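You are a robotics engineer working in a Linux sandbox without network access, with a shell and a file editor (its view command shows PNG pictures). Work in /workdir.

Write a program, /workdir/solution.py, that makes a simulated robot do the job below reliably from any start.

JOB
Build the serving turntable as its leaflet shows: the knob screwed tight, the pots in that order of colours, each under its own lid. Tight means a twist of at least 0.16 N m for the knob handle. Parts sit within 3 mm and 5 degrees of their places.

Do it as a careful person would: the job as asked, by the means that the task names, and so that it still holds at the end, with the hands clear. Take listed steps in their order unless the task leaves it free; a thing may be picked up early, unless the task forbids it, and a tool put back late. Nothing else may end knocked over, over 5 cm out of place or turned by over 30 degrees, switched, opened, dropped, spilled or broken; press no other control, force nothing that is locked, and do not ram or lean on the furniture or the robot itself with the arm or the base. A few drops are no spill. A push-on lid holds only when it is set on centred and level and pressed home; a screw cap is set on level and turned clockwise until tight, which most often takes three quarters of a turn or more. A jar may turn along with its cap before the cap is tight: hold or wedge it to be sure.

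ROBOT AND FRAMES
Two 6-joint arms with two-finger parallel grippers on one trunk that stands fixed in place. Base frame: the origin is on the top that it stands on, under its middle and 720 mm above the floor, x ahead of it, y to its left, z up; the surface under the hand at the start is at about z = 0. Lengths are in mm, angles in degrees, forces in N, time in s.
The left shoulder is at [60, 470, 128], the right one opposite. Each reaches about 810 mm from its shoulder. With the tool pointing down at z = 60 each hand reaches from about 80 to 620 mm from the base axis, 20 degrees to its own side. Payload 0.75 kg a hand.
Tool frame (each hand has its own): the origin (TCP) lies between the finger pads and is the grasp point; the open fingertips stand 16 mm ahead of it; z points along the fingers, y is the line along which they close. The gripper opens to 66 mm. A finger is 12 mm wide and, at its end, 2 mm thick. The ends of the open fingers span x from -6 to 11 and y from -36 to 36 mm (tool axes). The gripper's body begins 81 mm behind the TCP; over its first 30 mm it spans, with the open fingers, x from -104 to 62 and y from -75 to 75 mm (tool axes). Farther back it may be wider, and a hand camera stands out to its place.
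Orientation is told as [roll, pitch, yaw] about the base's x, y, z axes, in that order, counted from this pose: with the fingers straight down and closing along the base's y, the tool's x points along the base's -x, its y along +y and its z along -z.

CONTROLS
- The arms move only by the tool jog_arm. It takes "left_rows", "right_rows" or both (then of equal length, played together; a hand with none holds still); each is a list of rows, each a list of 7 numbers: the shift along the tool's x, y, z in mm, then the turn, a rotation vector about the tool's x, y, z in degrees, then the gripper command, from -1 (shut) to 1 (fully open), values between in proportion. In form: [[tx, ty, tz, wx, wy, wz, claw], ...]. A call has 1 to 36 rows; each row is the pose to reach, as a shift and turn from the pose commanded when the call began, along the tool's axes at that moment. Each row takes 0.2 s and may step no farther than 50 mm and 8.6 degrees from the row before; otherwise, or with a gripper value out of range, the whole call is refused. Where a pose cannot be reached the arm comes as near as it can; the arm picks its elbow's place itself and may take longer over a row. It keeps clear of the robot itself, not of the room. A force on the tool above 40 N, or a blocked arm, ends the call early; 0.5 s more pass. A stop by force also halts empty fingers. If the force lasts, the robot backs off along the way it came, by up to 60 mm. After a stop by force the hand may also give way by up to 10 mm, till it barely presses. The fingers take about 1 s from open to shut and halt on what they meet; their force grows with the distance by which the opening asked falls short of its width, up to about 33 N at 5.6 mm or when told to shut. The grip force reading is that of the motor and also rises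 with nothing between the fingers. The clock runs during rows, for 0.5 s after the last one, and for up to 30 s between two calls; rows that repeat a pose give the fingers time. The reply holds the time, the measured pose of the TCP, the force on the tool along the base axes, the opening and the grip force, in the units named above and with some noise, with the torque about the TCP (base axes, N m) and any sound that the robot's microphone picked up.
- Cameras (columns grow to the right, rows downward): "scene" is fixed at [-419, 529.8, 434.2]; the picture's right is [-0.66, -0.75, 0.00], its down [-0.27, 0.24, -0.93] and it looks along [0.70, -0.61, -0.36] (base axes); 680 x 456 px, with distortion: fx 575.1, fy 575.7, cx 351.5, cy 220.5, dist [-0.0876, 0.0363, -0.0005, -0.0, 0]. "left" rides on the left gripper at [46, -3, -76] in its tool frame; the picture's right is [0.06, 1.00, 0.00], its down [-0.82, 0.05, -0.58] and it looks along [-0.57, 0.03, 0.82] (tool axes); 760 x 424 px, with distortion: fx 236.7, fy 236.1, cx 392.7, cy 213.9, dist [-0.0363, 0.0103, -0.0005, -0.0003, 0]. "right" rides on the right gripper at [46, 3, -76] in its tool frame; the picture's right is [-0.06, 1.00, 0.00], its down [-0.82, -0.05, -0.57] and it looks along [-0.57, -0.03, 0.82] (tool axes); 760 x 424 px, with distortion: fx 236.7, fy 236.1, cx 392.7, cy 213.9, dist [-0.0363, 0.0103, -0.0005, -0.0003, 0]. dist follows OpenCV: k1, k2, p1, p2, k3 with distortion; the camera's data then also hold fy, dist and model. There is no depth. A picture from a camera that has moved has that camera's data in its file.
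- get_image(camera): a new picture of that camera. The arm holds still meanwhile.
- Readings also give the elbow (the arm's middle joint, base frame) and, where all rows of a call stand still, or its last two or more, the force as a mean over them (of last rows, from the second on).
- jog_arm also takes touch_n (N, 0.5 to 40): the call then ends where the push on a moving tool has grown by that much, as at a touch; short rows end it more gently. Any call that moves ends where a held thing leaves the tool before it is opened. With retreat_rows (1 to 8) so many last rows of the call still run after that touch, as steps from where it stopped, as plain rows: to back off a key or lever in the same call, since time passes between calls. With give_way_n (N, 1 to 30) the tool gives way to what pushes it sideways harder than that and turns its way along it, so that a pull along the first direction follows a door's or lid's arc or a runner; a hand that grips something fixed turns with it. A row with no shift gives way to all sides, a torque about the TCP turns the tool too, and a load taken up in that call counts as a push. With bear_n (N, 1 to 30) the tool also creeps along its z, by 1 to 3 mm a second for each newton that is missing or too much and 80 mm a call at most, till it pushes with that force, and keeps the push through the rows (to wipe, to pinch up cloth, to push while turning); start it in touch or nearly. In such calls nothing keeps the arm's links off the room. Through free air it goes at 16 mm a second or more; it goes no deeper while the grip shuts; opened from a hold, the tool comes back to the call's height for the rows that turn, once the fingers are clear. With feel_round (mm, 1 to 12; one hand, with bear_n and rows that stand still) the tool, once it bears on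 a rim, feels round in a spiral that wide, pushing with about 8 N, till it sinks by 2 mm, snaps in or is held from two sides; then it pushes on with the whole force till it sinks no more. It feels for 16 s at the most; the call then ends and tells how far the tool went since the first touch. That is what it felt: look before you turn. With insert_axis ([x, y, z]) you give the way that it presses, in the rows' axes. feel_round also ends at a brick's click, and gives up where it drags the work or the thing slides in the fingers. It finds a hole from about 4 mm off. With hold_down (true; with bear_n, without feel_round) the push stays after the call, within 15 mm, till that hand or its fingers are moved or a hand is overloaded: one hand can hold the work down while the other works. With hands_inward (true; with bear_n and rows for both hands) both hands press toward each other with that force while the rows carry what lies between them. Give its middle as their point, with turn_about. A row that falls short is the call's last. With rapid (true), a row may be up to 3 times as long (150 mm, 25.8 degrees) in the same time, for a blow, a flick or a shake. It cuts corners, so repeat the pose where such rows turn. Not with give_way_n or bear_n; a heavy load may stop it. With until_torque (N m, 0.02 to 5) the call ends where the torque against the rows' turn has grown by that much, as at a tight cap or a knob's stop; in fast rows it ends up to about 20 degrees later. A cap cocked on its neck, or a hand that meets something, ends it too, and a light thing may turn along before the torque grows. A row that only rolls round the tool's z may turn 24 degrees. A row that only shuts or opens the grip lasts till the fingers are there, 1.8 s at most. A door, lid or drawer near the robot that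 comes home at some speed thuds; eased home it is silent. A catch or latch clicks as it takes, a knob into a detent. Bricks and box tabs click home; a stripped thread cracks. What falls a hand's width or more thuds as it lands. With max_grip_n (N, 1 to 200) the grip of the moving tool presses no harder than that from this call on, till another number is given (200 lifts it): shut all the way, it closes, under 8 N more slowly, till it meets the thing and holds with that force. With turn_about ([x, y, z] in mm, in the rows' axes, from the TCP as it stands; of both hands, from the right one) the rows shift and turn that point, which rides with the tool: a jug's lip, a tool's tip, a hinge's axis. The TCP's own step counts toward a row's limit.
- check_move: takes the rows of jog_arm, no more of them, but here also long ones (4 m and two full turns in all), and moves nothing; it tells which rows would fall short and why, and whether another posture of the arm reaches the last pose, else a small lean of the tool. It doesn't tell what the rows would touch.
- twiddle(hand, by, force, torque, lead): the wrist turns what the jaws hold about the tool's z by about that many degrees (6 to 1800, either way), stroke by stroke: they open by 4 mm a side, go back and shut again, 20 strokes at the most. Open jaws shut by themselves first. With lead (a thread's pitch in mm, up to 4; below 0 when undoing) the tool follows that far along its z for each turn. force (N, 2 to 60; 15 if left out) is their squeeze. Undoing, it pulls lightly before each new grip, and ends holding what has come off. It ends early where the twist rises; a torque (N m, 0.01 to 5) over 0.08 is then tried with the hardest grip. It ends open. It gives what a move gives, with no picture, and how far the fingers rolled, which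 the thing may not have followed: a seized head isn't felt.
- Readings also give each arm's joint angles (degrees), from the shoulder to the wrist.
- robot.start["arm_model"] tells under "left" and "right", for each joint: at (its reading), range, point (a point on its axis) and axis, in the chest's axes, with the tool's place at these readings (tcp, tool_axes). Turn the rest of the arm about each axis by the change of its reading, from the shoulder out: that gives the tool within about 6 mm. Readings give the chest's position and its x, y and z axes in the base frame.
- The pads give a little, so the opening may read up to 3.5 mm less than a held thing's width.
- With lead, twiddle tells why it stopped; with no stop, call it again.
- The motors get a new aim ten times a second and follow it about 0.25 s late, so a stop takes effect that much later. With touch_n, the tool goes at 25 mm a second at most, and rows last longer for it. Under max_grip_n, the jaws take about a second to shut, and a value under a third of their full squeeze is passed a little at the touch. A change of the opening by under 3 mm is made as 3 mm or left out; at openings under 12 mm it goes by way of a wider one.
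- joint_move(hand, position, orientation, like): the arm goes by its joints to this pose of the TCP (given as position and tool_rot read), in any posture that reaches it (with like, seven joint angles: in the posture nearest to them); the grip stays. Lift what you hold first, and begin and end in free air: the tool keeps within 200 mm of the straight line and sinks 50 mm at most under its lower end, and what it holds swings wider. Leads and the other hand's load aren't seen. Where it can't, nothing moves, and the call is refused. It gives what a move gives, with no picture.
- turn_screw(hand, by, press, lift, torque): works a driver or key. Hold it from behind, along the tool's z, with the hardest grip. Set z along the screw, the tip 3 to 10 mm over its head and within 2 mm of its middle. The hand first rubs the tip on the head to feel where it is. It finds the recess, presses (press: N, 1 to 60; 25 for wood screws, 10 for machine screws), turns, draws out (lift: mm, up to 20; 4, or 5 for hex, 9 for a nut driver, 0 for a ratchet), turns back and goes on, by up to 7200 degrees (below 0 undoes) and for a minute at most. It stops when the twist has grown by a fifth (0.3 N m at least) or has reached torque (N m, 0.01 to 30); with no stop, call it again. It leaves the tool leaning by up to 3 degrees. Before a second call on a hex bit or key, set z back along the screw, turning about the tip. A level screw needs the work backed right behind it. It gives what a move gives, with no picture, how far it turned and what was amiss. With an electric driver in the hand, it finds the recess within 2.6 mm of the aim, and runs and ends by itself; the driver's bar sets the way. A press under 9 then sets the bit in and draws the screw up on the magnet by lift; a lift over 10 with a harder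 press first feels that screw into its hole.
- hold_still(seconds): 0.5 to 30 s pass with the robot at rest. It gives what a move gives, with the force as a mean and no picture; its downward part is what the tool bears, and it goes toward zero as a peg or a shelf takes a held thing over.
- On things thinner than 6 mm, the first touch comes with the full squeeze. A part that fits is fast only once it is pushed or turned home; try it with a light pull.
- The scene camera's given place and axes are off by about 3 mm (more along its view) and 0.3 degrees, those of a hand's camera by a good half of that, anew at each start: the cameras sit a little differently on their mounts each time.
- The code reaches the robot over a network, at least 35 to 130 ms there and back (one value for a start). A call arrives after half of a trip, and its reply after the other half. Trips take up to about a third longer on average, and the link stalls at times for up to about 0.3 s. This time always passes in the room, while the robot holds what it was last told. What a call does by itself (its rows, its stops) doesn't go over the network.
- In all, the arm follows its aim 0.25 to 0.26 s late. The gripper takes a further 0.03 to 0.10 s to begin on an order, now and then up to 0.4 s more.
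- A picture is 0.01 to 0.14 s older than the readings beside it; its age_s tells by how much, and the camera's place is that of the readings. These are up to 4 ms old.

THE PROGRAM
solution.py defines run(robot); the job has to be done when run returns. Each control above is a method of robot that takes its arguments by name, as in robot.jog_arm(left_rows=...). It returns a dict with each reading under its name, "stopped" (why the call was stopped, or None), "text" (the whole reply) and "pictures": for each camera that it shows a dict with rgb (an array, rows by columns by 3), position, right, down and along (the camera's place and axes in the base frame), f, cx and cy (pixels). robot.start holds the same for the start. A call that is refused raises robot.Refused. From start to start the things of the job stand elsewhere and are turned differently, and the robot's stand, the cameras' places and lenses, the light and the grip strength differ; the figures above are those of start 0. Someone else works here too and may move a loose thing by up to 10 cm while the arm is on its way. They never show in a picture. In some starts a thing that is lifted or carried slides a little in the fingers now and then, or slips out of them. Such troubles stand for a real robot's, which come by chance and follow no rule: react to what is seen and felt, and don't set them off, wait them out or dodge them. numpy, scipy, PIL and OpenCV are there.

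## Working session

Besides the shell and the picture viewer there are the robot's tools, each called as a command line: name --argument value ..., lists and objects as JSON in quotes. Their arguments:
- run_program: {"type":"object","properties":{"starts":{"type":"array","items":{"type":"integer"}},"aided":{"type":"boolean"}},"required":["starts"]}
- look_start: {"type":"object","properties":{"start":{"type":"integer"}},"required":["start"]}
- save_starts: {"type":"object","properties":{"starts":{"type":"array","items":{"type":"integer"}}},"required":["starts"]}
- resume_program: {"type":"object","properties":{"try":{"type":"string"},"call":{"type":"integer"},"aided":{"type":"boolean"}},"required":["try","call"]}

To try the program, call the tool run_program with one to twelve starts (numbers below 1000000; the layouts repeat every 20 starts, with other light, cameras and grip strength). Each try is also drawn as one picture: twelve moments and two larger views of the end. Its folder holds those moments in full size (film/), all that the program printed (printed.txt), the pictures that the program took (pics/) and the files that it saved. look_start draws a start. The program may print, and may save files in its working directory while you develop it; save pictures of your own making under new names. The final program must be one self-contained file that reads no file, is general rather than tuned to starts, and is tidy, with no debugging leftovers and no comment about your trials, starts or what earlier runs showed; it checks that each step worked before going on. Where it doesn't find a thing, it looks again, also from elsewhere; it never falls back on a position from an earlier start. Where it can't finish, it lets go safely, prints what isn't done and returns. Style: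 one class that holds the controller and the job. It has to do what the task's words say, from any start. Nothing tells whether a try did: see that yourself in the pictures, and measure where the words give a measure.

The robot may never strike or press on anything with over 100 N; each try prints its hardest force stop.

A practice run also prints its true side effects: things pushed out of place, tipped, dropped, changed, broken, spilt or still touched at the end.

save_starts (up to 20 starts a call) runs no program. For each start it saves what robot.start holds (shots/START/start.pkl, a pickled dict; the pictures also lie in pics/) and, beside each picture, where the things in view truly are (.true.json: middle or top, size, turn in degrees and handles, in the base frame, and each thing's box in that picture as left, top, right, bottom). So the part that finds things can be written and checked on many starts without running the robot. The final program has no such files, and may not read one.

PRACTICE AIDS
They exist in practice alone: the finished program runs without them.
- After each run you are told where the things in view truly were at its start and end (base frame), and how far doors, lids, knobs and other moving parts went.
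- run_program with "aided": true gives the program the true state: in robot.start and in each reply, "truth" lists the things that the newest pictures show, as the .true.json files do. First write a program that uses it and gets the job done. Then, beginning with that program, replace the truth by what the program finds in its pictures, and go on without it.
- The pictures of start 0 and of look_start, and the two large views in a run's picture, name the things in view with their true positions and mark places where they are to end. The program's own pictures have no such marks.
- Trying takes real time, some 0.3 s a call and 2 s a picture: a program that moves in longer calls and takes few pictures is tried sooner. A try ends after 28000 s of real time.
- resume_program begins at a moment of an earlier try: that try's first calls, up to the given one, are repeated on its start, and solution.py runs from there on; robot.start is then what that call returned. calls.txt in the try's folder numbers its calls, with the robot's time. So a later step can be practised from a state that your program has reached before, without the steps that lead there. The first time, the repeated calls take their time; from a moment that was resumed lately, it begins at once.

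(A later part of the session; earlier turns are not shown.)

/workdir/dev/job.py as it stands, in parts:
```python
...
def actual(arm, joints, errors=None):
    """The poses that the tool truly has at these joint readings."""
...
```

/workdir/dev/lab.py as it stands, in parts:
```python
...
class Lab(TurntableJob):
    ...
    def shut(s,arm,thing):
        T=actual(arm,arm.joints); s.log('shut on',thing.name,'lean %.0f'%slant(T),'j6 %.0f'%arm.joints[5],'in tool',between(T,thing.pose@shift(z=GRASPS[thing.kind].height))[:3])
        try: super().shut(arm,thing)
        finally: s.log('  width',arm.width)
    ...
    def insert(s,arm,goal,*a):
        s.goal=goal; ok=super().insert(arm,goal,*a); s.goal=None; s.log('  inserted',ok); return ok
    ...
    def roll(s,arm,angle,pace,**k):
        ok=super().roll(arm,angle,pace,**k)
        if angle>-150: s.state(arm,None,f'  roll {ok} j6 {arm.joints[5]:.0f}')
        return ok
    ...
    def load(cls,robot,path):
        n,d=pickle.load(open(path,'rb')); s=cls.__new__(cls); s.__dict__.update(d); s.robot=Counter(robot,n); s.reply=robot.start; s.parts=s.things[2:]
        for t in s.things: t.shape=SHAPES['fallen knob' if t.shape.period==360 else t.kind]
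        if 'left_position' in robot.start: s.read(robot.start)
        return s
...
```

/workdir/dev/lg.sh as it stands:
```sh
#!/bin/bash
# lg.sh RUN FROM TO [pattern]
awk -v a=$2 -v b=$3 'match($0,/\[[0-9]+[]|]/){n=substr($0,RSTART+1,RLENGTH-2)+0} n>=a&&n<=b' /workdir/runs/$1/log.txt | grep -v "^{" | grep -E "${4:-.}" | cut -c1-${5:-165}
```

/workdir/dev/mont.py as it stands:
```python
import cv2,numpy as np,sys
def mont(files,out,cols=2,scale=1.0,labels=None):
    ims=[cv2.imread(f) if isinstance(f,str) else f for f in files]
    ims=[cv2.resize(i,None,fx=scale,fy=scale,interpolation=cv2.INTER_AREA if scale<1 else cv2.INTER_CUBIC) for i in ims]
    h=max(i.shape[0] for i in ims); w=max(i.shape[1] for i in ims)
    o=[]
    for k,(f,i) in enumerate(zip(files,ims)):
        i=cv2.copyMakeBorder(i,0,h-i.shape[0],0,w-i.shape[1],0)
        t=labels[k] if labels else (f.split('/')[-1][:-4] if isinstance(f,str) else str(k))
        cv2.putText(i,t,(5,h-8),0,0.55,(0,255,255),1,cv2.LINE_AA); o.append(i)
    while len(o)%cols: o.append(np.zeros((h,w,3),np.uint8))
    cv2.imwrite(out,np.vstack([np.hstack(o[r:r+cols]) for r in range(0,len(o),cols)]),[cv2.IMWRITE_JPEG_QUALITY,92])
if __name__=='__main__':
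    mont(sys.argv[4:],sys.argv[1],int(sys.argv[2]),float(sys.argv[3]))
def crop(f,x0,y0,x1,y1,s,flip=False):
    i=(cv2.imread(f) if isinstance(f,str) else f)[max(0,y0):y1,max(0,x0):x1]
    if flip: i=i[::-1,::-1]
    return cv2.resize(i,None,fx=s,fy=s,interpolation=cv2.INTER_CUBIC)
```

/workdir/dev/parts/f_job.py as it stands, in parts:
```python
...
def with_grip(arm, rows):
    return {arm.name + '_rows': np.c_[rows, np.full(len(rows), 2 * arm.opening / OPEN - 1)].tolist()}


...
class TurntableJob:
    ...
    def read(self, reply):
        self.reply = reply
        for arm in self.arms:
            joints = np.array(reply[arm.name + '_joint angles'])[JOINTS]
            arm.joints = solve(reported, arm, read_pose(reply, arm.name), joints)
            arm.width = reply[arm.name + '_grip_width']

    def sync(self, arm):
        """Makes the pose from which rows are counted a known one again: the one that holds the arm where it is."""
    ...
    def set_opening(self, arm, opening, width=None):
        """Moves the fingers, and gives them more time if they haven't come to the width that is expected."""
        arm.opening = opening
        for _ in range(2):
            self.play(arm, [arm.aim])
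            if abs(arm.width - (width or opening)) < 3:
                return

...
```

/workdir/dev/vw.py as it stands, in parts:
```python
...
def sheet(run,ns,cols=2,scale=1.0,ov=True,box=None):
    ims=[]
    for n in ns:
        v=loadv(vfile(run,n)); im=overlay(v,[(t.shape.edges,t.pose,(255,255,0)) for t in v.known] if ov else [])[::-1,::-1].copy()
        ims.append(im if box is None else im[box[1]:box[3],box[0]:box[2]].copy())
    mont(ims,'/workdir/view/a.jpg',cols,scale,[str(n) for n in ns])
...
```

```bash
cd /workdir/dev && ./lg.sh 044_start2019 340 378 '' 170 | grep -v "none$"; cat vw.py
```

```text
[340|512s] insert green pot at [362.  -91.4  93.9] err [ 0.5 -0.4 12.2] rot [ 0.2 -0.2  0.1] w 54.9 F [0.7, 1.0, 1.8] T [-0.14, 0.07, 0.01]
[341|514s]     down at [361.9 -91.7  84.2] err [ 0.4 -0.7  2.5] rot [0.2 0.  0.1] w 54.9 F [0.7, 1.5, 2.4] T [-0.16, 0.05, -0.03]
[342|515s]     down at [362.2 -91.5  82. ] err [ 0.7 -0.5  0.3] rot [ 0.2 -0.2  0.1] w 54.9 F [0.5, 1.9, 8.2] T [-0.19, 0.06, -0.01]
[342|515s]   inserted True
[345|519s] look right [361.7 -91.3 121.7]
[345|519s]   see platter [348.9 -16.8  42. ] seen 1.00 sup 0.83 like 0.67 tilt 0.0 d=[-0.1 -0.1 -0. ]
[345|519s]   see green pot [359.7 -93.8  52.6] seen 1.00 sup 0.90 like 0.74 tilt 0.3 d=[ 0.2 -0.7  0.6]
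=== STEP 345 placed 9 real 517
[348|523s] look right [ 344.8 -145.9   72. ]
[348|523s]   see yellow pot [ 344.4 -149.2    0. ] seen 0.75 sup 0.82 like 0.72 tilt 0.1 d=[-0.  -0.4  0. ]
[348|523s]   see white pot [ 420.7 -166.7   -0.4] seen 0.61 sup 0.88 like 0.81 tilt 0.1 d=[-0.2  0.5 -0.4]
[348|523s]   see blue lid [ 235.9 -156.2    1.8] seen 0.58 sup 0.80 like 0.79 tilt 0.4 d=[ 1.6 -2.2  1.8]
[349|526s] shut on yellow pot lean 10 j6 -35 in tool [ 4.2  0.6 -0.6]
[350|528s]   width 54.1
[354|533s] look right [281.2 -46.3 117.1]
[354|533s] SETBACK the yellow pot has shifted in the fingers
  [365] jog_arm STOP rm can: row 1 (row 1: the arm can't take that pose from this posture; short by 0.0 mm and 4.0 degrees) right j
=== STEP 367 placed 9 real 564
[370|556s] look right [ 344.4 -148.9  159.1]
[370|556s]   see platter [348.5  -8.7  41.3] seen 0.79 sup 0.75 like 0.62 tilt 0.2 d=[-0.3  8.1 -0.7]
[370|556s]   see red pot [ 396.8 -282.5   -0.5] seen 0.73 sup 0.76 like 0.63 tilt 0.1 d=[ 0.4  0.4 -0.5]
[370|556s]   see white pot [ 420.2 -166.9    0.6] seen 0.72 sup 0.92 like 0.84 tilt 0.1 d=[-0.5 -0.2  0.6]
[370|556s]   see blue lid [ 234.3 -155.2    0.5] seen 0.44 sup 0.85 like 0.75 tilt 0.0 d=[-1.6  0.9  0.5]
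[373|558s] look right [ 344.  -149.   162.7]
[373|558s]   see platter [348.3  -8.6  41.5] seen 0.80 sup 0.79 like 0.63 tilt 0.1 d=[-0.2  0.2 -0.5]
[373|558s]   see red pot [ 396.6 -282.5   -0.1] seen 0.72 sup 0.72 like 0.60 tilt 0.1 d=[-0.1 -0.  -0.1]
[373|558s]   see white pot [ 420.1 -166.9    0.7] seen 0.73 sup 0.92 like 0.85 tilt 0.1 d=[-0.1 -0.   0.7]
[373|558s]   see blue lid [ 234.2 -155.2    0.5] seen 0.44 sup 0.85 like 0.76 tilt 0.0 d=[-0.1  0.   0.5]
[376|562s] look right [ 369.8 -130.7  209.4]
[376|562s]   see platter [348.2  -8.5  41.4] seen 0.87 sup 0.80 like 0.64 tilt 0.2 d=[-0.1  0.1 -0.6]
[376|562s]   see red pot [ 396.6 -282.4   -0.7] seen 1.00 sup 0.82 like 0.76 tilt 0.1 d=[ 0.   0.1 -0.7]
[376|562s]   see blue pot [ 491.9 -172.6    0.1] seen 1.00 sup 0.67 like 0.84 tilt 0.1 d=[-0.4  0.1  0.1]
[376|562s]   see white pot [ 420.3 -166.7    0.5] seen 1.00 sup 0.92 like 0.87 tilt 0.1 d=[0.3 0.2 0.5]
from lab import *
from mont import *
import glob
def loadv(f):
    d=pickle.load(open(f,'rb'))
    if d['picture']['rgb'].ndim<3: d['picture']['rgb']=cv2.imdecode(d['picture']['rgb'],1)
    v=make_view(d['picture'],d['pose']); v.tool=d['tool']; v.width=d['width']; v.table=d['table']; v.d=d; T=[]
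    for k,c,p,rest in d['things']:
        t=make_thing(k,c); t.pose=p; t.rest=rest; T.append(t)
    v.T=T; v.known=[t for t in T if t.pose is not None]; cover_up(v,[]); return v
def vfile(run,n): return glob.glob(f'/workdir/runs/{run}*/v{n:04d}.pkl')[0]
def vs(run): return [int(f[-8:-4]) for f in sorted(glob.glob(f'/workdir/runs/{run}*/v*.pkl'))]
def sheet(run,ns,cols=2,scale=1.0,ov=True,box=None):
    ims=[]
    for n in ns:
        v=loadv(vfile(run,n)); im=overlay(v,[(t.shape.edges,t.pose,(255,255,0)) for t in v.known] if ov else [])[::-1,::-1].copy()
        ims.append(im if box is None else im[box[1]:box[3],box[0]:box[2]].copy())
    mont(ims,'/workdir/view/a.jpg',cols,scale,[str(n) for n in ns])
if __name__=='__main__': sheet(sys.argv[1],[int(x) for x in sys.argv[2:]])
```

```bash
cd /workdir/dev && python -c "
from vw import *
sheet('044_start2019',[348,354,370,376],ov=False)"
```

```text
(no output)
```

View /workdir/view/a.jpg

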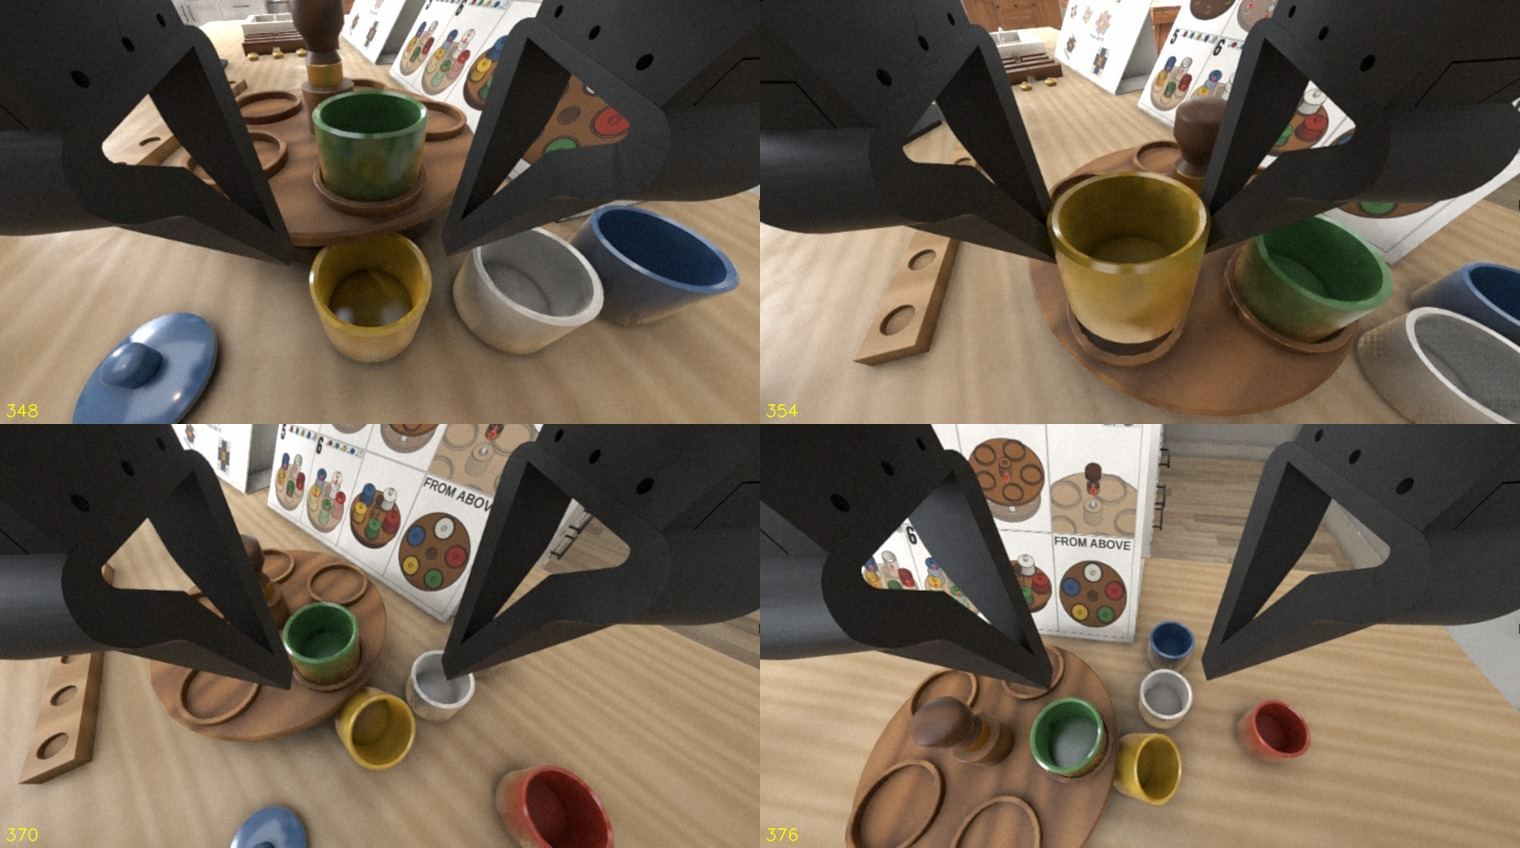

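```bash
cd /workdir/dev && grep -n "roll \|thread\|width" /workdir/runs/044_start2018/log.txt | sed -n '26,75p' | cut -d: -f2- | cut -c1-150; sed -n 1,75p parts/d_shapes.py
```

```text
[257|371s]   width 30.6
[259|378s]   roll True j6 135 at [330.9 -20.1 139.3]  w 30.6 F [-2.4, -5.2, -2.2] T [0.26, -0.18, 0.08]
[262|383s]   thread 1.7
[268|389s]   width 30.6
[270|398s]   roll True j6 134 at [330.  -20.9 138.6]  w 30.6 F [-3.1, -3.9, -0.8] T [0.19, -0.3, 0.01]
[273|402s]   thread 0.6
[275|405s]   width 30.6
[278|409s]   roll False j6 -45 at [330.  -21.8 137.9]  w 30.6 F [-1.7, -1.4, -1.6] T [0.02, -0.14, -0.09]
[280|412s]   roll True j6 -36 at [329.7 -20.9 136.3]  w 30.6 F [2.4, 3.9, 11.2] T [-0.21, 0.05, 0.16]
[281|414s]   roll True j6 -26 at [329.7 -21.2 135. ]  w 30.6 F [2.5, 1.8, 8.1] T [-0.16, 0.09, 0.2]
[282|416s]   roll True j6 -16 at [329.6 -21.2 134.5]  w 30.6 F [-0.6, 0.0, 6.1] T [0.0, -0.07, 0.18]
[286|420s]   thread 0.2
[288|423s]   width 30.6
[291|426s]   roll False j6 -152 at [330.1 -21.3 136.3]  w 30.6 F [-2.0, -0.8, -1.9] T [0.02, -0.1, -0.05]
[293|428s]   roll True j6 -143 at [331.1 -20.6 131.8]  w 30.7 F [1.6, 3.0, 15.4] T [-0.27, 0.11, 0.16]
[294|430s]   roll True j6 -133 at [330.9 -21.1 129.1]  w 30.7 F [3.2, 4.2, 9.9] T [-0.24, 0.06, 0.23]
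[295|432s]   roll True j6 -124 at [330.9 -21.4 128.3]  w 30.8 F [0.2, 1.2, 5.9] T [-0.04, 0.0, 0.22]
[299|436s]   thread 0.3
[306|443s]   width 30.4
[309|446s]   roll False j6 -157 at [329.1 -22.3 139.7]  w 30.4 F [-1.6, -3.1, -0.2] T [0.11, -0.17, -0.07]
[311|449s]   roll True j6 -148 at [330.1 -21.5 131.8]  w 30.6 F [4.6, 6.0, 17.4] T [-0.19, 0.16, 0.23]
[312|451s]   roll True j6 -138 at [329.9 -21.8 130. ]  w 30.7 F [-2.7, -3.9, 7.2] T [0.12, -0.06, 0.13]
[313|453s]   roll True j6 -128 at [329.8 -21.8 129. ]  w 30.7 F [2.5, 3.8, 9.4] T [-0.12, 0.02, 0.28]
[317|456s]   thread 0.3
[319|458s]   width 30.6
[322|461s]   roll False j6 -151 at [329.6 -21.8 135. ]  w 30.6 F [-0.6, -0.9, -1.3] T [-0.03, -0.11, -0.07]
[324|465s]   roll True j6 -142 at [330.5 -21.4 121.7]  w 27.9 F [4.3, 5.7, 11.1] T [-0.19, 0.06, 0.11]
[325|467s]   roll True j6 -132 at [330.  -21.6 119.9]  w 27.4 F [-0.1, -0.6, 4.4] T [-0.02, 0.03, 0.21]
[326|469s]   roll True j6 -122 at [329.3 -21.9 118.3]  w 27.2 F [3.0, 3.5, 5.5] T [-0.13, 0.12, 0.18]
[330|472s]   thread 0.3
[333|476s]   width 30.6
[336|478s]   roll False j6 -156 at [329.  -22.1 133.5]  w 30.6 F [0.7, 0.9, 0.2] T [-0.04, -0.02, 0.07]
[338|482s]   roll True j6 -147 at [329.8 -21.8 117.8]  w 27.0 F [2.8, 4.9, 13.1] T [-0.16, 0.16, 0.08]
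[339|484s]   roll True j6 -137 at [328.8 -22.  116. ]  w 26.7 F [2.3, 4.1, 5.1] T [-0.11, 0.12, 0.18]
[340|486s]   roll True j6 -127 at [328.6 -21.8 115.4]  w 26.7 F [0.2, 0.8, 2.9] T [0.12, 0.0, 0.26]
[344|489s]   thread 0.3
[351|497s]   width 30.6
[354|500s]   roll False j6 -152 at [329.7 -21.8 134.6]  w 30.6 F [-1.7, -2.3, -0.5] T [0.05, -0.16, -0.06]
[356|503s]   roll True j6 -143 at [330.7 -21.3 129. ]  w 30.8 F [2.5, 1.6, 12.2] T [-0.17, 0.07, 0.21]
[357|505s]   roll True j6 -132 at [331.  -21.6 122.5]  w 27.9 F [-1.6, -5.7, 6.5] T [0.09, -0.08, 0.16]
[358|507s]   roll True j6 -122 at [330.8 -22.  119.9]  w 27.6 F [-2.3, -4.4, 3.8] T [0.14, -0.14, 0.17]
[362|510s]   thread 0.3
[367|516s]   width 30.6
[370|518s]   roll False j6 -157 at [329.9 -21.5 136.4]  w 30.6 F [-1.5, -1.9, -1.1] T [0.01, -0.15, -0.06]
[372|522s]   roll True j6 -148 at [331.1 -21.1 127.8]  w 30.8 F [0.2, 0.0, 9.3] T [-0.05, 0.12, 0.26]
[373|524s]   roll True j6 -138 at [330.8 -21.3 122.4]  w 28.1 F [-1.2, -3.1, 3.8] T [0.11, -0.13, 0.16]
[374|526s]   roll True j6 -128 at [330.  -21.7 120.8]  w 27.7 F [-1.8, -3.0, 1.7] T [0.13, -0.02, 0.26]
[378|530s]   thread -1.1
[386|546s]   width 54.5
[403|565s]   width 55.1
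# ---------------------------------------------------------------- the parts

# How high each part sits above the foot of its host, and a ball above the table while it lies in its block.
BALL_SEAT, PLATTER_SEAT, KNOB_SEAT, POT_SEAT, LID_SEAT, BALL_BLOCK = 22.0, 42.0, 45.0, 10.0, 35.0, 11.0
RINGS = [polar(75, 60 * index) for index in range(6)]
WELLS = [polar(77.1, 90 + 72 * index) for index in range(5)]
DRAWN_POTS = [0.4 * well for well in WELLS]
KNOB_FOOT, KNOB_HEAD = [(0, 0), (12.2, 0), (12.4, 13.5), (8.5, 19.5)], [(15.8, 34), (15.7, 47.5), (0, 54)]
# The knob as it lies on its side, from a level frame under its head with x toward its foot.
ON_ITS_SIDE = shift(z=15.4) @ turn(y=-86) @ shift(z=-41)
BALL_PROFILE = [(10 * np.cos(angle), 10 + 10 * np.sin(angle)) for angle in np.radians(np.arange(-70, 90, 10))]
# The leaflet leans back on its stand; its frame lies in the middle of its drawing "from above".
LEAFLET_SLOPE = shift(z=59) @ turn(y=30) @ frame([(0, -1, 0), (0, 0, 1), (-1, 0, 0)], (0, 0, 0))
LEAFLET_CORNERS = np.array([(60, -69, 0), (60, 232, 0), (-360, 232, 0), (-360, -69, 0)])


def outline(profile, brighter=0, centre=(0, 0), play=0.15):
    """Samples of the contour of a convex turned solid; a profile of one (radius, height) is a plain circle.

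    Brighter is +1 or -1 where the inside is known to be so, and play is how far the contour may lie off.
    """
    profile = np.array(profile, float)
    count = int(np.clip(1.3 * profile[:, 0].max(), 24, 80))
    outward = np.c_[polar(1, np.arange(count) * 360 / count).T, np.zeros(count)]
    return (np.tile(centre, (count, 1)), np.tile(np.resize(profile, (16, 2)), (count, 1, 1)),
            np.cross((0, 0, 1), outward), outward, np.full(count, brighter), np.full(count, play))


def side_outline(profile, pose):
    """Samples of the contour that a turned solid shows from above when it lies at a pose, its x axis upward."""
    corners = [(0, radius, height) for radius, height in profile]
    corners = apply(pose, corners + [(0, -radius, height) for _, radius, height in corners[::-1]][1:])
    points, along = segments(np.stack([corners[:-1], corners[1:]], 1), 5)
    return (points[:, :2], np.tile((points * (0, 0, 1))[:, None, 1:], (1, 16, 1)), along, np.cross(along, (0, 0, 1)),
            np.zeros(len(points)), np.full(len(points), 0.6))


def circle(radius, height, count=12):
    return np.c_[polar(radius, np.arange(count) * 360 / count).T, np.full(count, height)]


def gather(outlines):
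    centres, profiles, along, outward, brighter, play = (np.concatenate(column) for column in zip(*outlines))
    profiles = profiles if np.ptp(profiles[:, 2:] - profiles[:, :-2]) else profiles[:, :2]
    return Record(centres=centres, profiles=profiles, along=along, outward=outward, brighter=brighter, play=play)


def make_shape(rims, skin, around, solids, pattern=(), period=0):
    """What a kind of part looks like.

    Rims are the outlines round its axis and pattern the others, which repeat with the period. Skin are points that
    have its colour, around are points that have not, and solids are cylinders (radius, foot, top) that enclose it.
    """
    return Record(rims=gather(rims), edges=gather([*rims, *pattern]), skin=np.vstack(skin), around=around,
                  solids=solids, period=period, top=max([top for _, _, top in solids], default=0))


def platter_shape(tops=(None,) * 5):
    """The platter; tops gives for each well the height of the rim of the pot or lid in it, if there is one."""
    wells = [outline([(radius, 17.7)], sign, well) for well, top in zip(WELLS, tops) if not top
             for radius, sign in ((32.9, 1), (29, -1))]
    wells += [outline([(28, POT_SEAT + 42), (28, top)], 0, well, 1.2) for well, top in zip(WELLS, tops) if top]
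    return make_shape([outline([(115, 1), (115, 8.2)]), outline([(6.5, 44)], -1), outline([(18.9, 44)])],
                      [circle(50, 8), circle(108, 8)], circle(127, 0), [(115, 0, 18), (19, 18, 44)], wells, 72)


SHAPES = {
    'base': make_shape(
        [outline([(100, 1), (100, 20)], -1)], [circle(45, 20), circle(94, 20)], circle(112, 0),
        [(100, 0, 20), (6, 20, 99)],
        [outline([(radius, 30)], sign, ring) for ring in RINGS for radius, sign in ((14.55, 1), (10.3, -1))], 60),
    'platter': platter_shape(),
    'pot': make_shape([outline([(28, 42)]), outline([(24, 42)], -1)], [circle(26, 42)], circle(36, 42), [(28, 0, 42)]),
    'lid': make_shape([outline([(28, 9)])], [circle(23, 11), circle(14, 14, 6)], circle(36, 9),
                      [(28, 0, 11), (9, 11, 31)]),
```

```bash
cd /workdir/dev && ls /workdir/runs/044_start2018/ | grep ck_ | tr '\n' ' '; sed -n '274,287p' /workdir/runs/044_start2018/calls.txt | cut -c1-140
cat > exp14.py <<'E'
from lab import *
import lab
def rel(j):
    r=j.robot.get_image(camera='scene'); t={x['name']:x for x in r['truth']}
    k,b=t.get('knob handle'),t.get('turntable base')
    return k,b
def run(robot,ck,plan):
    j=Lab.load(robot,ck); a=j.right; a.opening=0.0; a.parked=False; j.sync(a)
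    print(rel(j)); print(j.reply['text'][:600])
    for ut,pace in plan:
        j.set_opening(a,48.); j.roll(a,-150,22); j.shut(a,j.knob); s=a.joints[5]
        way=40; turns=[*np.linspace(0,way,int(way/pace)+2)[1:]]
        r=j.robot.jog_arm(**with_grip(a,np.outer(turns,np.eye(6)[5])),until_torque=ut); j.read(r)
        out=f"ut {ut} pace {pace} turned {a.joints[5]-s:.1f} {str(r['stopped'])[-75:]} T {r['right_ft_torque'][2]} ff {r['right_finger_force']} z {actual(a,a.joints)[2,3]:.1f}"
        j.sync(a); k,b=rel(j); print(out,k and k.get('turn'),b and b.get('turn'))
E
cat > ../solution.py <<'E'
import sys; sys.path.insert(0,'/workdir/dev')
import exp14
def run(robot): exp14.run(robot,'CK',[(.12,2.5),(.14,2.5),(.16,2.5),(.18,2.5),(.2,2.5),(.22,2.5),(.25,2.5),(.3,2.5),(.2,12),(.25,12),(.3,12),(.3,23)])
E
python - <<'E'
import json,glob
f=sorted(glob.glob('/workdir/shots/1000/**/*scene*.true.json',recursive=True)); print(f[:1]); print(json.load(open(f[0]))[:1] if f else '')
E
```

```text
ck_0.pkl ck_118.pkl ck_133.pkl ck_148.pkl ck_162.pkl ck_185.pkl ck_205.pkl ck_378.pkl ck_392.pkl ck_416.pkl ck_432.pkl ck_449.pkl ck_459.pkl ck_476.pkl ck_491.pkl ck_511.pkl ck_528.pkl ck_544.pkl ck_557.pkl ck_573.pkl ck_592.pkl ck_86.pkl ck_99.pkl 274 403.4 s jog_arm
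275 404.6 s jog_arm
276 405.6 s jog_arm
277 408.4 s jog_arm
278 409.2 s joint_move
279 410.2 s jog_arm
280 412.2 s jog_arm
281 414.2 s jog_arm
282 416.1 s jog_arm
283 417.0 s joint_move
284 418.0 s jog_arm
285 420.3 s jog_arm
286 420.4 s get_image
287 421.5 s jog_arm
['/workdir/shots/1000/pics/000_scene.true.json']Traceback (most recent call last):
  File "<stdin>", line 2, in <module>
KeyError: slice(None, 1, None)
```

```bash
cd /workdir/dev && head -c 500 /workdir/shots/1000/pics/000_scene.true.json | tr -d '\n '; sed -i "s#'CK'#'/workdir/runs/044_start2018/ck_205.pkl'#" ../solution.py
```

```text
{"time_s":0.0,"things":[{"name":"turntablebase","centre":[356.0,-89.0,50.0],"size":[200.0,200.0,99.0],"yaw":-83.0,"tilt":0,"foot_top_z":[0.0,99.0],"box":[312,150,411,246]},{"name":"steelball","centre":[147.0,332.0,21.0],"size":[20.0,20.0,20.0],"yaw":-87.0,"tilt":0,"foot_top_z":[11.0,31.0],"box":[127,238,137,248]},{"name":"steelball","centre":[150.0,280.0,21.0],"size":[20.0,20.0,20.0],"yaw":-87.0,"tilt":0,"foot_top_z":[11.0,31.0],
```

```bash
cd /workdir/dev && sed -i "s/k.get('turn')/k.get('yaw')/; s/b.get('turn')/b.get('yaw')/" exp14.py
```

```text
(no output)
```

resume_program --try "044_start2018" --call 278 --aided true

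```text
start 2018: the program ran to its end; ended at 482 s after 74 calls; force stops 0; side effects: tt handle is still touched; picture: runs/045_start2018/film.png
truly, at the start (base frame, mm): turntable base middle [340.0, -5.0, 50.0], turned -86.0 degrees; steel ball middle [195.0, 325.0, 21.0], turned -89.0 degrees; steel ball middle [196.0, 274.0, 21.0], turned -89.0 degrees; steel ball middle [197.0, 222.0, 21.0], turned -89.0 degrees; steel ball middle [198.0, 170.0, 21.0], turned -89.0 degrees; steel ball middle [199.0, 118.0, 21.0], turned -89.0 degrees; steel ball middle [199.0, 66.0, 21.0], turned -89.0 degrees; platter middle [360.0, 259.0, 22.0], turned -86.0 degrees; relish pot middle [405.0, -162.0, 21.0], turned -72.0 degrees; pot lid middle [125.0, -256.0, 16.0], turned -99.0 degrees; relish pot middle [526.0, -174.0, 21.0], turned -80.0 degrees; pot lid middle [117.0, -96.0, 16.0], turned -52.0 degrees; relish pot middle [302.0, -159.0, 21.0], turned -97.0 degrees; pot lid middle [323.0, -394.0, 16.0], turned -104.0 degrees; relish pot middle [484.0, -274.0, 21.0], turned -97.0 degrees; pot lid middle [219.0, -263.0, 16.0], turned -108.0 degrees
truly, at the end (base frame, mm): turntable base middle [335.0, -18.0, 50.0], turned -106.0 degrees; platter middle [334.0, -19.0, 64.0], turned -132.0 degrees; relish pot middle [405.0, -162.0, 21.0], turned -72.0 degrees; pot lid middle [125.0, -256.0, 16.0], turned -99.0 degrees; relish pot middle [526.0, -174.0, 21.0], turned -80.0 degrees; pot lid middle [117.0, -96.0, 16.0], turned -52.0 degrees; relish pot middle [302.0, -159.0, 21.0], turned -97.0 degrees; pot lid middle [323.0, -394.0, 16.0], turned -104.0 degrees; relish pot middle [484.0, -274.0, 21.0], turned -97.0 degrees; pot lid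 middle [219.0, -263.0, 16.0], turned -108.0 degrees; relish pot middle [391.0, -272.0, 21.0], turned -70.0 degrees; pot lid middle [309.0, -262.0, 16.0], turned -87.0 degrees; knob handle middle [335.0, -18.0, 114.0], turned -4.0 degrees; rosette middle [280.0, 530.0, 8.0], turned -90.0 degrees; rosette middle [220.0, 530.0, 8.0], turned -90.0 degrees; turntable leaflet middle [598.0, 87.0, 133.0], turned -91.0 degrees
({'name': 'knob handle', 'centre': [334.0, -17.0, 114.0], 'size': [32.0, 32.0, 53.0], 'yaw': 1.0, 'tilt': 0, 'foot_top_z': [87.0, 140.0]}, {'name': 'turntable base', 'centre': [334.0, -17.0, 50.0], 'size': [200.0, 200.0, 99.0], 'yaw': -106.0, 'tilt': 0, 'foot_top_z': [0.0, 99.0]})
clock: 410.0
left_position: [272.0, 395.7, 228.2]
left_tool_rot: [2.0, -0.5, -7.8]
left_contact_force: [1.3, -0.1, 0.3]
left_ft_torque: [0.04, -0.01, 0.03]
left_grip_width: 60.2
left_finger_force: 0.0
left_joint angles: [21.2, -25.5, 0.0, 114.9, -2.1, 90.6, 13.3]
left_elbow: [-11.0, 497.2, 424.1]
right_position: [330.0, -11.8, 139.3]
right_tool_rot: [-2.2, -3.2, 104.5]
right_contact_force: [0.0, -1.9, 0.1]
right_ft_torque: [0.01, -0.07, -0.06]
right_grip_width: 30.6
right_finger_force: 21.1
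right_joint angles: [59.2, 34.4, 0.0, 56.2, 0.7, 85.6, -45.3]
right_elbow: [172.0, -282.0, 342.0]
chest 
ut 0.12 pace 2.5 turned 0.9 torque grew by the amount asked; the commanded pose is now the measured one T -0.21 ff 21.1 z 139.2 1.0 -106.0
ut 0.14 pace 2.5 turned 1.2 torque grew by the amount asked; the commanded pose is now the measured one T -0.17 ff 21.1 z 139.0 1.0 -106.0
ut 0.16 pace 2.5 turned 1.3 torque grew by the amount asked; the commanded pose is now the measured one T -0.2 ff 20.9 z 139.0 1.0 -106.0
ut 0.18 pace 2.5 turned 1.6 torque grew by the amount asked; the commanded pose is now the measured one T -0.18 ff 20.9 z 139.3 1.0 -106.0
ut 0.2 pace 2.5 turned 1.6 torque grew by the amount asked; the commanded pose is now the measured one T -0.16 ff 21.0 z 139.3 1.0 -106.0
ut 0.22 pace 2.5 turned 2.0 torque grew by the amount asked; the commanded pose is now the measured one T -0.16 ff 20.4 z 141.1 1.0 -106.0
ut 0.25 pace 2.5 turned 2.6 torque grew by the amount asked; the commanded pose is now the measured one T -0.19 ff 21.4 z 141.1 0.0 -106.0
ut 0.3 pace 2.5 turned 39.0 None T 0.23 ff 21.0 z 141.6 -4.0 -106.0
ut 0.2 pace 12 turned 8.2 torque grew by the amount asked; the commanded pose is now the measured one T -0.21 ff 21.2 z 141.7 -4.0 -106.0
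ut 0.25 pace 12 turned 38.9 None T 0.23 ff 21.1 z 142.1 -4.0 -106.0
ut 0.3 pace 12 turned 39.2 None T 0.23 ff 20.4 z 142.5 -4.0 -106.0
ut 0.3 pace 23 turned 38.8 None T 0.14 ff 20.7 z 144.4 -4.0 -106.0
```

```bash
cd /workdir/dev && sed -n 76,312p parts/d_shapes.py
```

```text
    'knob': make_shape([outline(KNOB_HEAD, play=0.4), outline([KNOB_FOOT[2], *KNOB_HEAD], -1, play=0.4)],
                       [circle(10, 46, 8), circle(0, 50, 1)], circle(28, 46), [(16, 0, 54)]),
    'fallen knob': make_shape([outline(1.55 * np.array(BALL_PROFILE), play=0.6)], [circle(8, 24, 8), circle(0, 30, 1)],
                              circle(28, 15), [(43, 0, 32)], [side_outline(KNOB_FOOT + KNOB_HEAD, ON_ITS_SIDE)], 360),
    'ball': make_shape([outline(BALL_PROFILE, play=0.35)], [circle(5, 15, 6), circle(0, 15, 1)], circle(18, 8),
                       [(10, 0, 20)]),
    'leaflet': make_shape([outline([(46, 0)], -1)], [circle(16, 0), circle(43, 0)], circle(52, 0), [],
                          [outline([(11, 0)], 0, pot) for pot in DRAWN_POTS], 72),
}
# Colours against the table's, on a log scale: red over green, blue over green, brightness; middle and spread.
COLOURS = {
    'red': ((.43, .09, -.35), (.13, .07, .35)), 'green': ((-.35, -.1, -.26), (.11, .1, .35)),
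    'yellow': ((.04, -.42, -.07), (.06, .13, .35)), 'blue': ((-.31, .42, -.25), (.1, .1, .35)),
    'white': ((-.12, .19, .3), (.05, .06, .25)), 'steel': ((-.14, .22, .2), (.06, .07, .35)),
    'dark brown': ((.08, .07, -.62), (.06, .09, .22)), 'brown': ((.15, -.05, -.53), (.055, .09, .3)),
    'walnut': ((.13, .03, -.62), (.06, .09, .28)), 'printed brown': ((.2, -.1, -.4), (.12, .15, .35)),
}
POT_COLOURS = ('red', 'green', 'yellow', 'blue', 'white')
# How well the colour has to match on parts whose outline alone says little.
LEAST_LIKENESS = {'steel': 0.66, 'walnut': 0.55}


def make_thing(kind, colour, height=0.0):
    """A part. It rests level at a height; once it is placed, it goes along with a host, at a seat in its frame."""
    rest = LEAFLET_SLOPE if kind == 'leaflet' else shift(z=height)
    return Record(kind=kind, colour=colour, shape=SHAPES[kind], rest=rest, pose=None, sure=False, stay=None,
                  placed=False, host=None, seat=None, origin=None, yaw=0.0, tried=[],
                  name=f'{colour} {kind}' if colour in POT_COLOURS else kind)


def contour(edges, poses, eye):
    """The points of outlines, in their own frame, that an eye sees as edges."""
    eye = np.einsum('...ji,...j->...i', poses[..., :3, :3], eye - poses[..., :3, 3])[..., None, :]
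    ahead = ((eye[..., :2] - edges.centres) * edges.outward[:, :2]).sum(-1)
    steep = (edges.profiles[..., 0] - ahead[..., None]) / np.maximum(eye[..., 2:] - edges.profiles[..., 1], 1)
    corner = edges.profiles[np.arange(len(edges.centres)), steep.argmax(-1)]
    return np.concatenate([edges.centres + corner[..., :1] * edges.outward[:, :2], corner[..., 1:]], -1)


def show(view, edges, poses):
    """Outlines at these poses: own points, pixels, normals, and which of them are in sight."""
    local = contour(edges, poses, spot(view.pose))
    axes = np.swapaxes(poses[..., :3, :3], -1, -2)
    points = apply(poses, local)
    pixels, normals = normals_at(view, points, edges.along @ axes, edges.outward @ axes)
    return local, pixels, normals, in_sight(view, points, pixels)


def in_sight(view, points, pixels):
    return sample(view.cover, pixels, False, 1000) < points[..., 2] + 3


def cover_up(view, things, target=None):
    """Notes for each pixel the height of the fingers or things that it shows; of a target only what juts up counts."""
    hulls = [apply(thing.pose, np.vstack([circle(radius, foot, 24), circle(radius, top, 24)]))
             for thing in things for radius, foot, top in thing.shape.solids[thing is target:]]
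    hulls += [apply(thing.pose, LEAFLET_CORNERS) for thing in things if thing.kind == 'leaflet' and thing is not target]
    cover = np.full(view.tone.shape[:2], -100, np.float32)
    for hull in sorted(hulls, key=lambda points: points[:, 2].max()):
        paint(cover, view, hull, float(hull[:, 2].max()))
    for side in (1, -1):
        paint(cover, view, apply(view.tool, (FINGER_HULL + (0, view.width / 2, 0)) * (1, side, 1)), 1000)
    cover[[0, -1]] = cover[:, [0, -1]] = 1000
    view.cover = cv2.dilate(cover, np.ones((5, 5), np.uint8))


def fit(view, edges, start, spread, windows):
    """Fits outlines to the picture's edges, leaning toward the starting pose by its spread."""
    pose, growth = start, 0.0
    nudges = motion(0.02 * np.eye(6))
    stiffness = np.diag(np.append(spread, 0.25) ** -2.0)
    for window in windows:
        local, pixels, normals, seen = show(view, edges, pose)
        marks, found = find_edges(view, pixels, normals, edges.brighter, window)
        misses = ((marks - pixels) * normals).sum(1) - growth
        slopes = ((project(view, apply(pose @ nudges, local)) - pixels) * normals).sum(2).T / 0.02
        slopes = np.c_[slopes, np.ones(len(slopes))]
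        pull, change = stiffness @ np.append(between(pose, start), -growth), np.zeros(7)
        for _ in range(6):
            noise = 0.14 + edges.play ** 2 + ((misses - slopes @ change) * 1.6 / window) ** 2
            weighted = slopes.T * (seen & found) / noise
            change = np.linalg.solve(weighted @ slopes + stiffness, weighted @ misses + pull)
        pose, growth = pose @ motion(change[:6]), growth + change[6]
    close = seen & found & (np.abs(misses - slopes @ change) < 0.6 + edges.play * np.median(np.hypot(*slopes.T[:2])))
    # What the edges alone tell of the pose, as a root of its weight and the offset that goes with it.
    weight, lean = weighted @ slopes, weighted @ (misses - slopes @ change)
    share = weight[:6, 6] / (weight[6, 6] + stiffness[6, 6])
    lean = lean[:6] - share * (lean[6] - stiffness[6, 6] * growth)
    doubt = np.linalg.inv(weight[:6, :6] - np.outer(share, weight[6, :6]) + 1e-4 * np.eye(6))
    root = np.linalg.inv(np.linalg.cholesky(doubt + np.diag([.3, .3, .3, .08, .08, .08]) ** 2))
    plenty = min(len(seen), 250)
    return Record(pose=pose, seen=seen.sum() / plenty, support=close.sum() / (seen.sum() + 2 + 0.02 * plenty),
                  root=root, offset=root @ doubt @ lean, relative=np.linalg.inv(view.pose) @ pose)


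def edge_score(view, edges, poses):
    """How well the picture's edges run along the outlines, for each of many poses."""
    _, pixels, normals, seen = show(view, edges, poses)
    wanted = np.stack([normals[..., 0] ** 2 - normals[..., 1] ** 2, 2 * normals.prod(-1)], -1)
    scores = (sample(view.grain, pixels) * wanted).sum(-1) * seen
    return scores.sum(-1) / (seen.sum(-1) + 0.25 * scores.shape[-1])


def likeness(view, colour, points):
    """What share of the points that are in sight has the colour."""
    pixels = project(view, points)
    seen = in_sight(view, points, pixels)
    middle, spread = COLOURS[colour]
    distance = (((sample(view.shades, pixels) - view.table - middle) / spread) ** 2).sum(-1)
    return (seen / (1 + (distance / 6) ** 2)).sum(-1) / (seen.sum(-1) + 0.1 * seen.shape[-1])


def table_shade(view, earlier):
    """The table's shade in a picture. Its colour is known after the first; its brightness goes with the exposure."""
    cover_up(view, [])
    points = grid(300, 10) + (*view.pose[:2, 3], 0)
    pixels = project(view, points)
    shades = sample(view.shades, pixels)[in_sight(view, points, pixels) & (abs(points[:, 0] - 280) < 190)]
    if earlier is None:
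        return np.median(shades[shades[:, 2] > np.percentile(shades[:, 2], 30)], 0)
    bare = shades[(np.abs(shades - earlier) < (0.035, 0.045, 0.7)).all(1)]
    return np.append(earlier[:2], np.median(bare[:, 2])) if len(bare) > 30 else earlier


def find(view, shape, colour, expected, span, spread, others):
    """The best fit of a shape within a span of an expected pose and clear of other things, or None."""
    def colour_score(shifts):
        inside, outside = (likeness(view, colour, apply(expected, points) + shifts[:, None])
                           for points in (shape.skin, shape.around))
        return inside * (1 - 0.6 * outside)

    step = max(0.6, (view.pose[2, 3] - expected[2, 3] - shape.skin[0, 2]) / 130, span / 250)
    shifts = grid(max(span - step, 0), 3 * step)
    shifts = shifts[vacant(spot(expected) + shifts, others)]
    scores = colour_score(shifts)
    best = np.argsort(-scores)[:160]
    shifts = (shifts[best[scores[best] > 0.2], None] + grid(step, step)).reshape(-1, 3)
    if not len(shifts):
        return None
    scores = colour_score(shifts) * edge_score(view, shape.rims, moved(expected, shifts))
    results = []
    while scores.max() > 0.04 and len(results) < 4:
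        chosen = shifts[scores.argmax()]
        scores[np.linalg.norm(shifts - chosen, axis=1) < 5 * step] = 0
        pose = shift(*chosen) @ expected
        if shape.period:
            pose = fit(view, shape.rims, pose, (*spread[:5], 0.01), (10, 6, 4) if spread[2] > 3 else (4,)).pose
            poses = pose @ motion(np.outer(np.arange(-shape.period / 2, shape.period / 2), np.eye(6)[5]))
            turned = between(pose, poses[edge_score(view, shape.edges, poses).argmax()])[5]
            pose = (pose if spread[2] > 3 else shift(*(spot(pose) - spot(expected))[:2]) @ expected) @ turn(z=turned)
        result = fit(view, shape.edges, pose, spread, (5, 3, 2, 2))
        result.shape, result.colour = shape, colour
        result.likeness = colour_score(spot(result.pose)[None] - spot(expected))[0]
        results.append(result)
        if result.support > 0.7 and result.likeness > 0.6:
            break
    results = [result for result in results if result.seen > 0.12 and result.support > 0.5
               and result.likeness > (0.22 if span < 50 and result.support > 0.65 else 0.35)]
    return max(results, key=lambda result: result.support * result.likeness, default=None)


def find_along(view, thing, heights, slide, tilt):
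    """The fit of a thing that may be off in height by a range, and along the fingers and in tilt by about so much."""
    shifts = np.array([along * view.tool[:3, 0] + (0, 0, height) for height in np.arange(*heights, 0.5)
                       for along in np.arange(-3 * slide, 3 * slide + 0.1, 0.6)])
    poses = moved(thing.pose, shifts)
    scores = edge_score(view, thing.shape.edges, poses) - 0.004 * np.linalg.norm(shifts, axis=1)
    spread = (slide, slide, max(slide, 1), tilt, tilt, 5)
    return fit(view, thing.shape.edges, poses[scores.argmax()], spread, (4, 4, 4, 3, 3, 2, 2))


def find_swing(view, knob):
    """The pose of the held knob, which may have swung about the pads, by the yellow edge of its brass foot."""
    cover_up(view, [])
    paint(view.cover, view, apply(knob.pose, np.vstack([circle(16.6, 33, 24), circle(16.6, 48, 24)])), 1000)
    pivot = frame(view.tool[:3, :3].T, spot(knob.pose, (0, 0, 42)))
    poses = pivot @ motion(np.outer(np.arange(-6, 35, 0.5), np.eye(6)[4])) @ np.linalg.inv(pivot) @ knob.pose
    _, pixels, normals, seen = show(view, gather([outline(KNOB_FOOT[1:3])]), poses)
    contrast = (sample(view.shades, pixels + 2 * normals) - sample(view.shades, pixels - 2 * normals))[..., 1]
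    scores = (contrast * seen).sum(1) / (seen.sum(1) + 3)
    return poses[scores.argmax()] if scores.max() > 0.08 else None


def vacant(points, things):
    """Which points lie on the table where none of the things stands."""
    return (abs(points[:, 0] - 330) < 400) & (abs(points[:, 1]) < 680) & (gaps(points + (0, 0, 10), things) > 8)


def read_colours(view, leaflet):
    """The colours of the pots in the leaflet's drawing, counter-clockwise, or None where they aren't plain."""
    rings = [apply(leaflet.pose, circle(7.5, 0) + (*pot, 0)) for pot in DRAWN_POTS]
    if not all(in_sight(view, ring, project(view, ring)).all() for ring in rings):
        return None
    shades = np.array([np.median(sample(view.shades, project(view, ring)), 0) - view.table for ring in rings])
    misses = {order: np.linalg.norm((shades - [COLOURS[colour][0] for colour in order])[:, :2], axis=1).max()
              for order in permutations(POT_COLOURS)}
    first, second = sorted(misses, key=misses.get)[:2]
    return first if misses[first] < 0.7 * misses[second] else None


def calibrate(arms, sightings, stays):
    """Adjusts the arms' errors and the things' places so that all sightings agree, and tells how well they do.

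    A stay is a level pose at which a thing has stood untouched; a sighting refers to one of them.
    """
    count, size = len(sightings), len(ERROR_SPREAD)
    hand, stay, joints, relative, root, offset = (np.array([getattr(sighting, name) for sighting in sightings])
                                                  for name in ('hand', 'stay', 'joints', 'relative', 'root', 'offset'))

    def misfit(errors, places):
        cameras = np.empty((count, 4, 4))
        for index, arm in enumerate(arms):
            cameras[hand == index] = actual(arm, joints[hand == index], errors[index]) @ true_mount(arm, errors[index])
        return np.einsum('nij,nj->ni', root, between(cameras @ relative, places[stay])) - offset

    errors, places = np.array([arm.errors for arm in arms]), np.array(stays)
    stiffness = np.concatenate([ERROR_SPREAD ** -2.0] * 2 + [np.full(3 * len(stays), 1e-3)])
    level, rows = [0, 1, 5], np.arange(count)
    for scale in (30, 10, 4, 3):
        misses, slopes = misfit(errors, places), np.zeros((count, 6, len(stiffness)))
        for index, nudge in enumerate(0.01 * np.eye(size)):
            slopes[rows, :, hand * size + index] = (misfit(errors + nudge, places) - misses) / 0.01
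        for index, nudge in enumerate(motion(0.01 * np.eye(6)[level])):
            slopes[rows, :, 2 * size + 3 * stay + index] = (misfit(errors, places @ nudge) - misses) / 0.01
        weights = np.repeat(1 / (1 + (misses ** 2).sum(1) / scale ** 2), 6)
        slopes = slopes.reshape(6 * count, -1)
        pull = stiffness * np.concatenate([errors.ravel(), np.zeros(3 * len(stays))])
        change = -np.linalg.solve(slopes.T * weights @ slopes + np.diag(stiffness),
                                  slopes.T * weights @ misses.ravel() + pull)
        errors = errors + change[:2 * size].reshape(2, size)
        places = places @ motion(change[2 * size:].reshape(-1, 3) @ np.eye(6)[level])
    for arm, values in zip(arms, errors):
        arm.errors = values
    stays[:] = places
    return np.linalg.norm(misses, axis=1)
```

```bash
cd /workdir/dev && python -c "
from vw import *
sheet('044_start2015',[68,71,99,108],ov=False,scale=0.8)"
```

```text
(no output)
```

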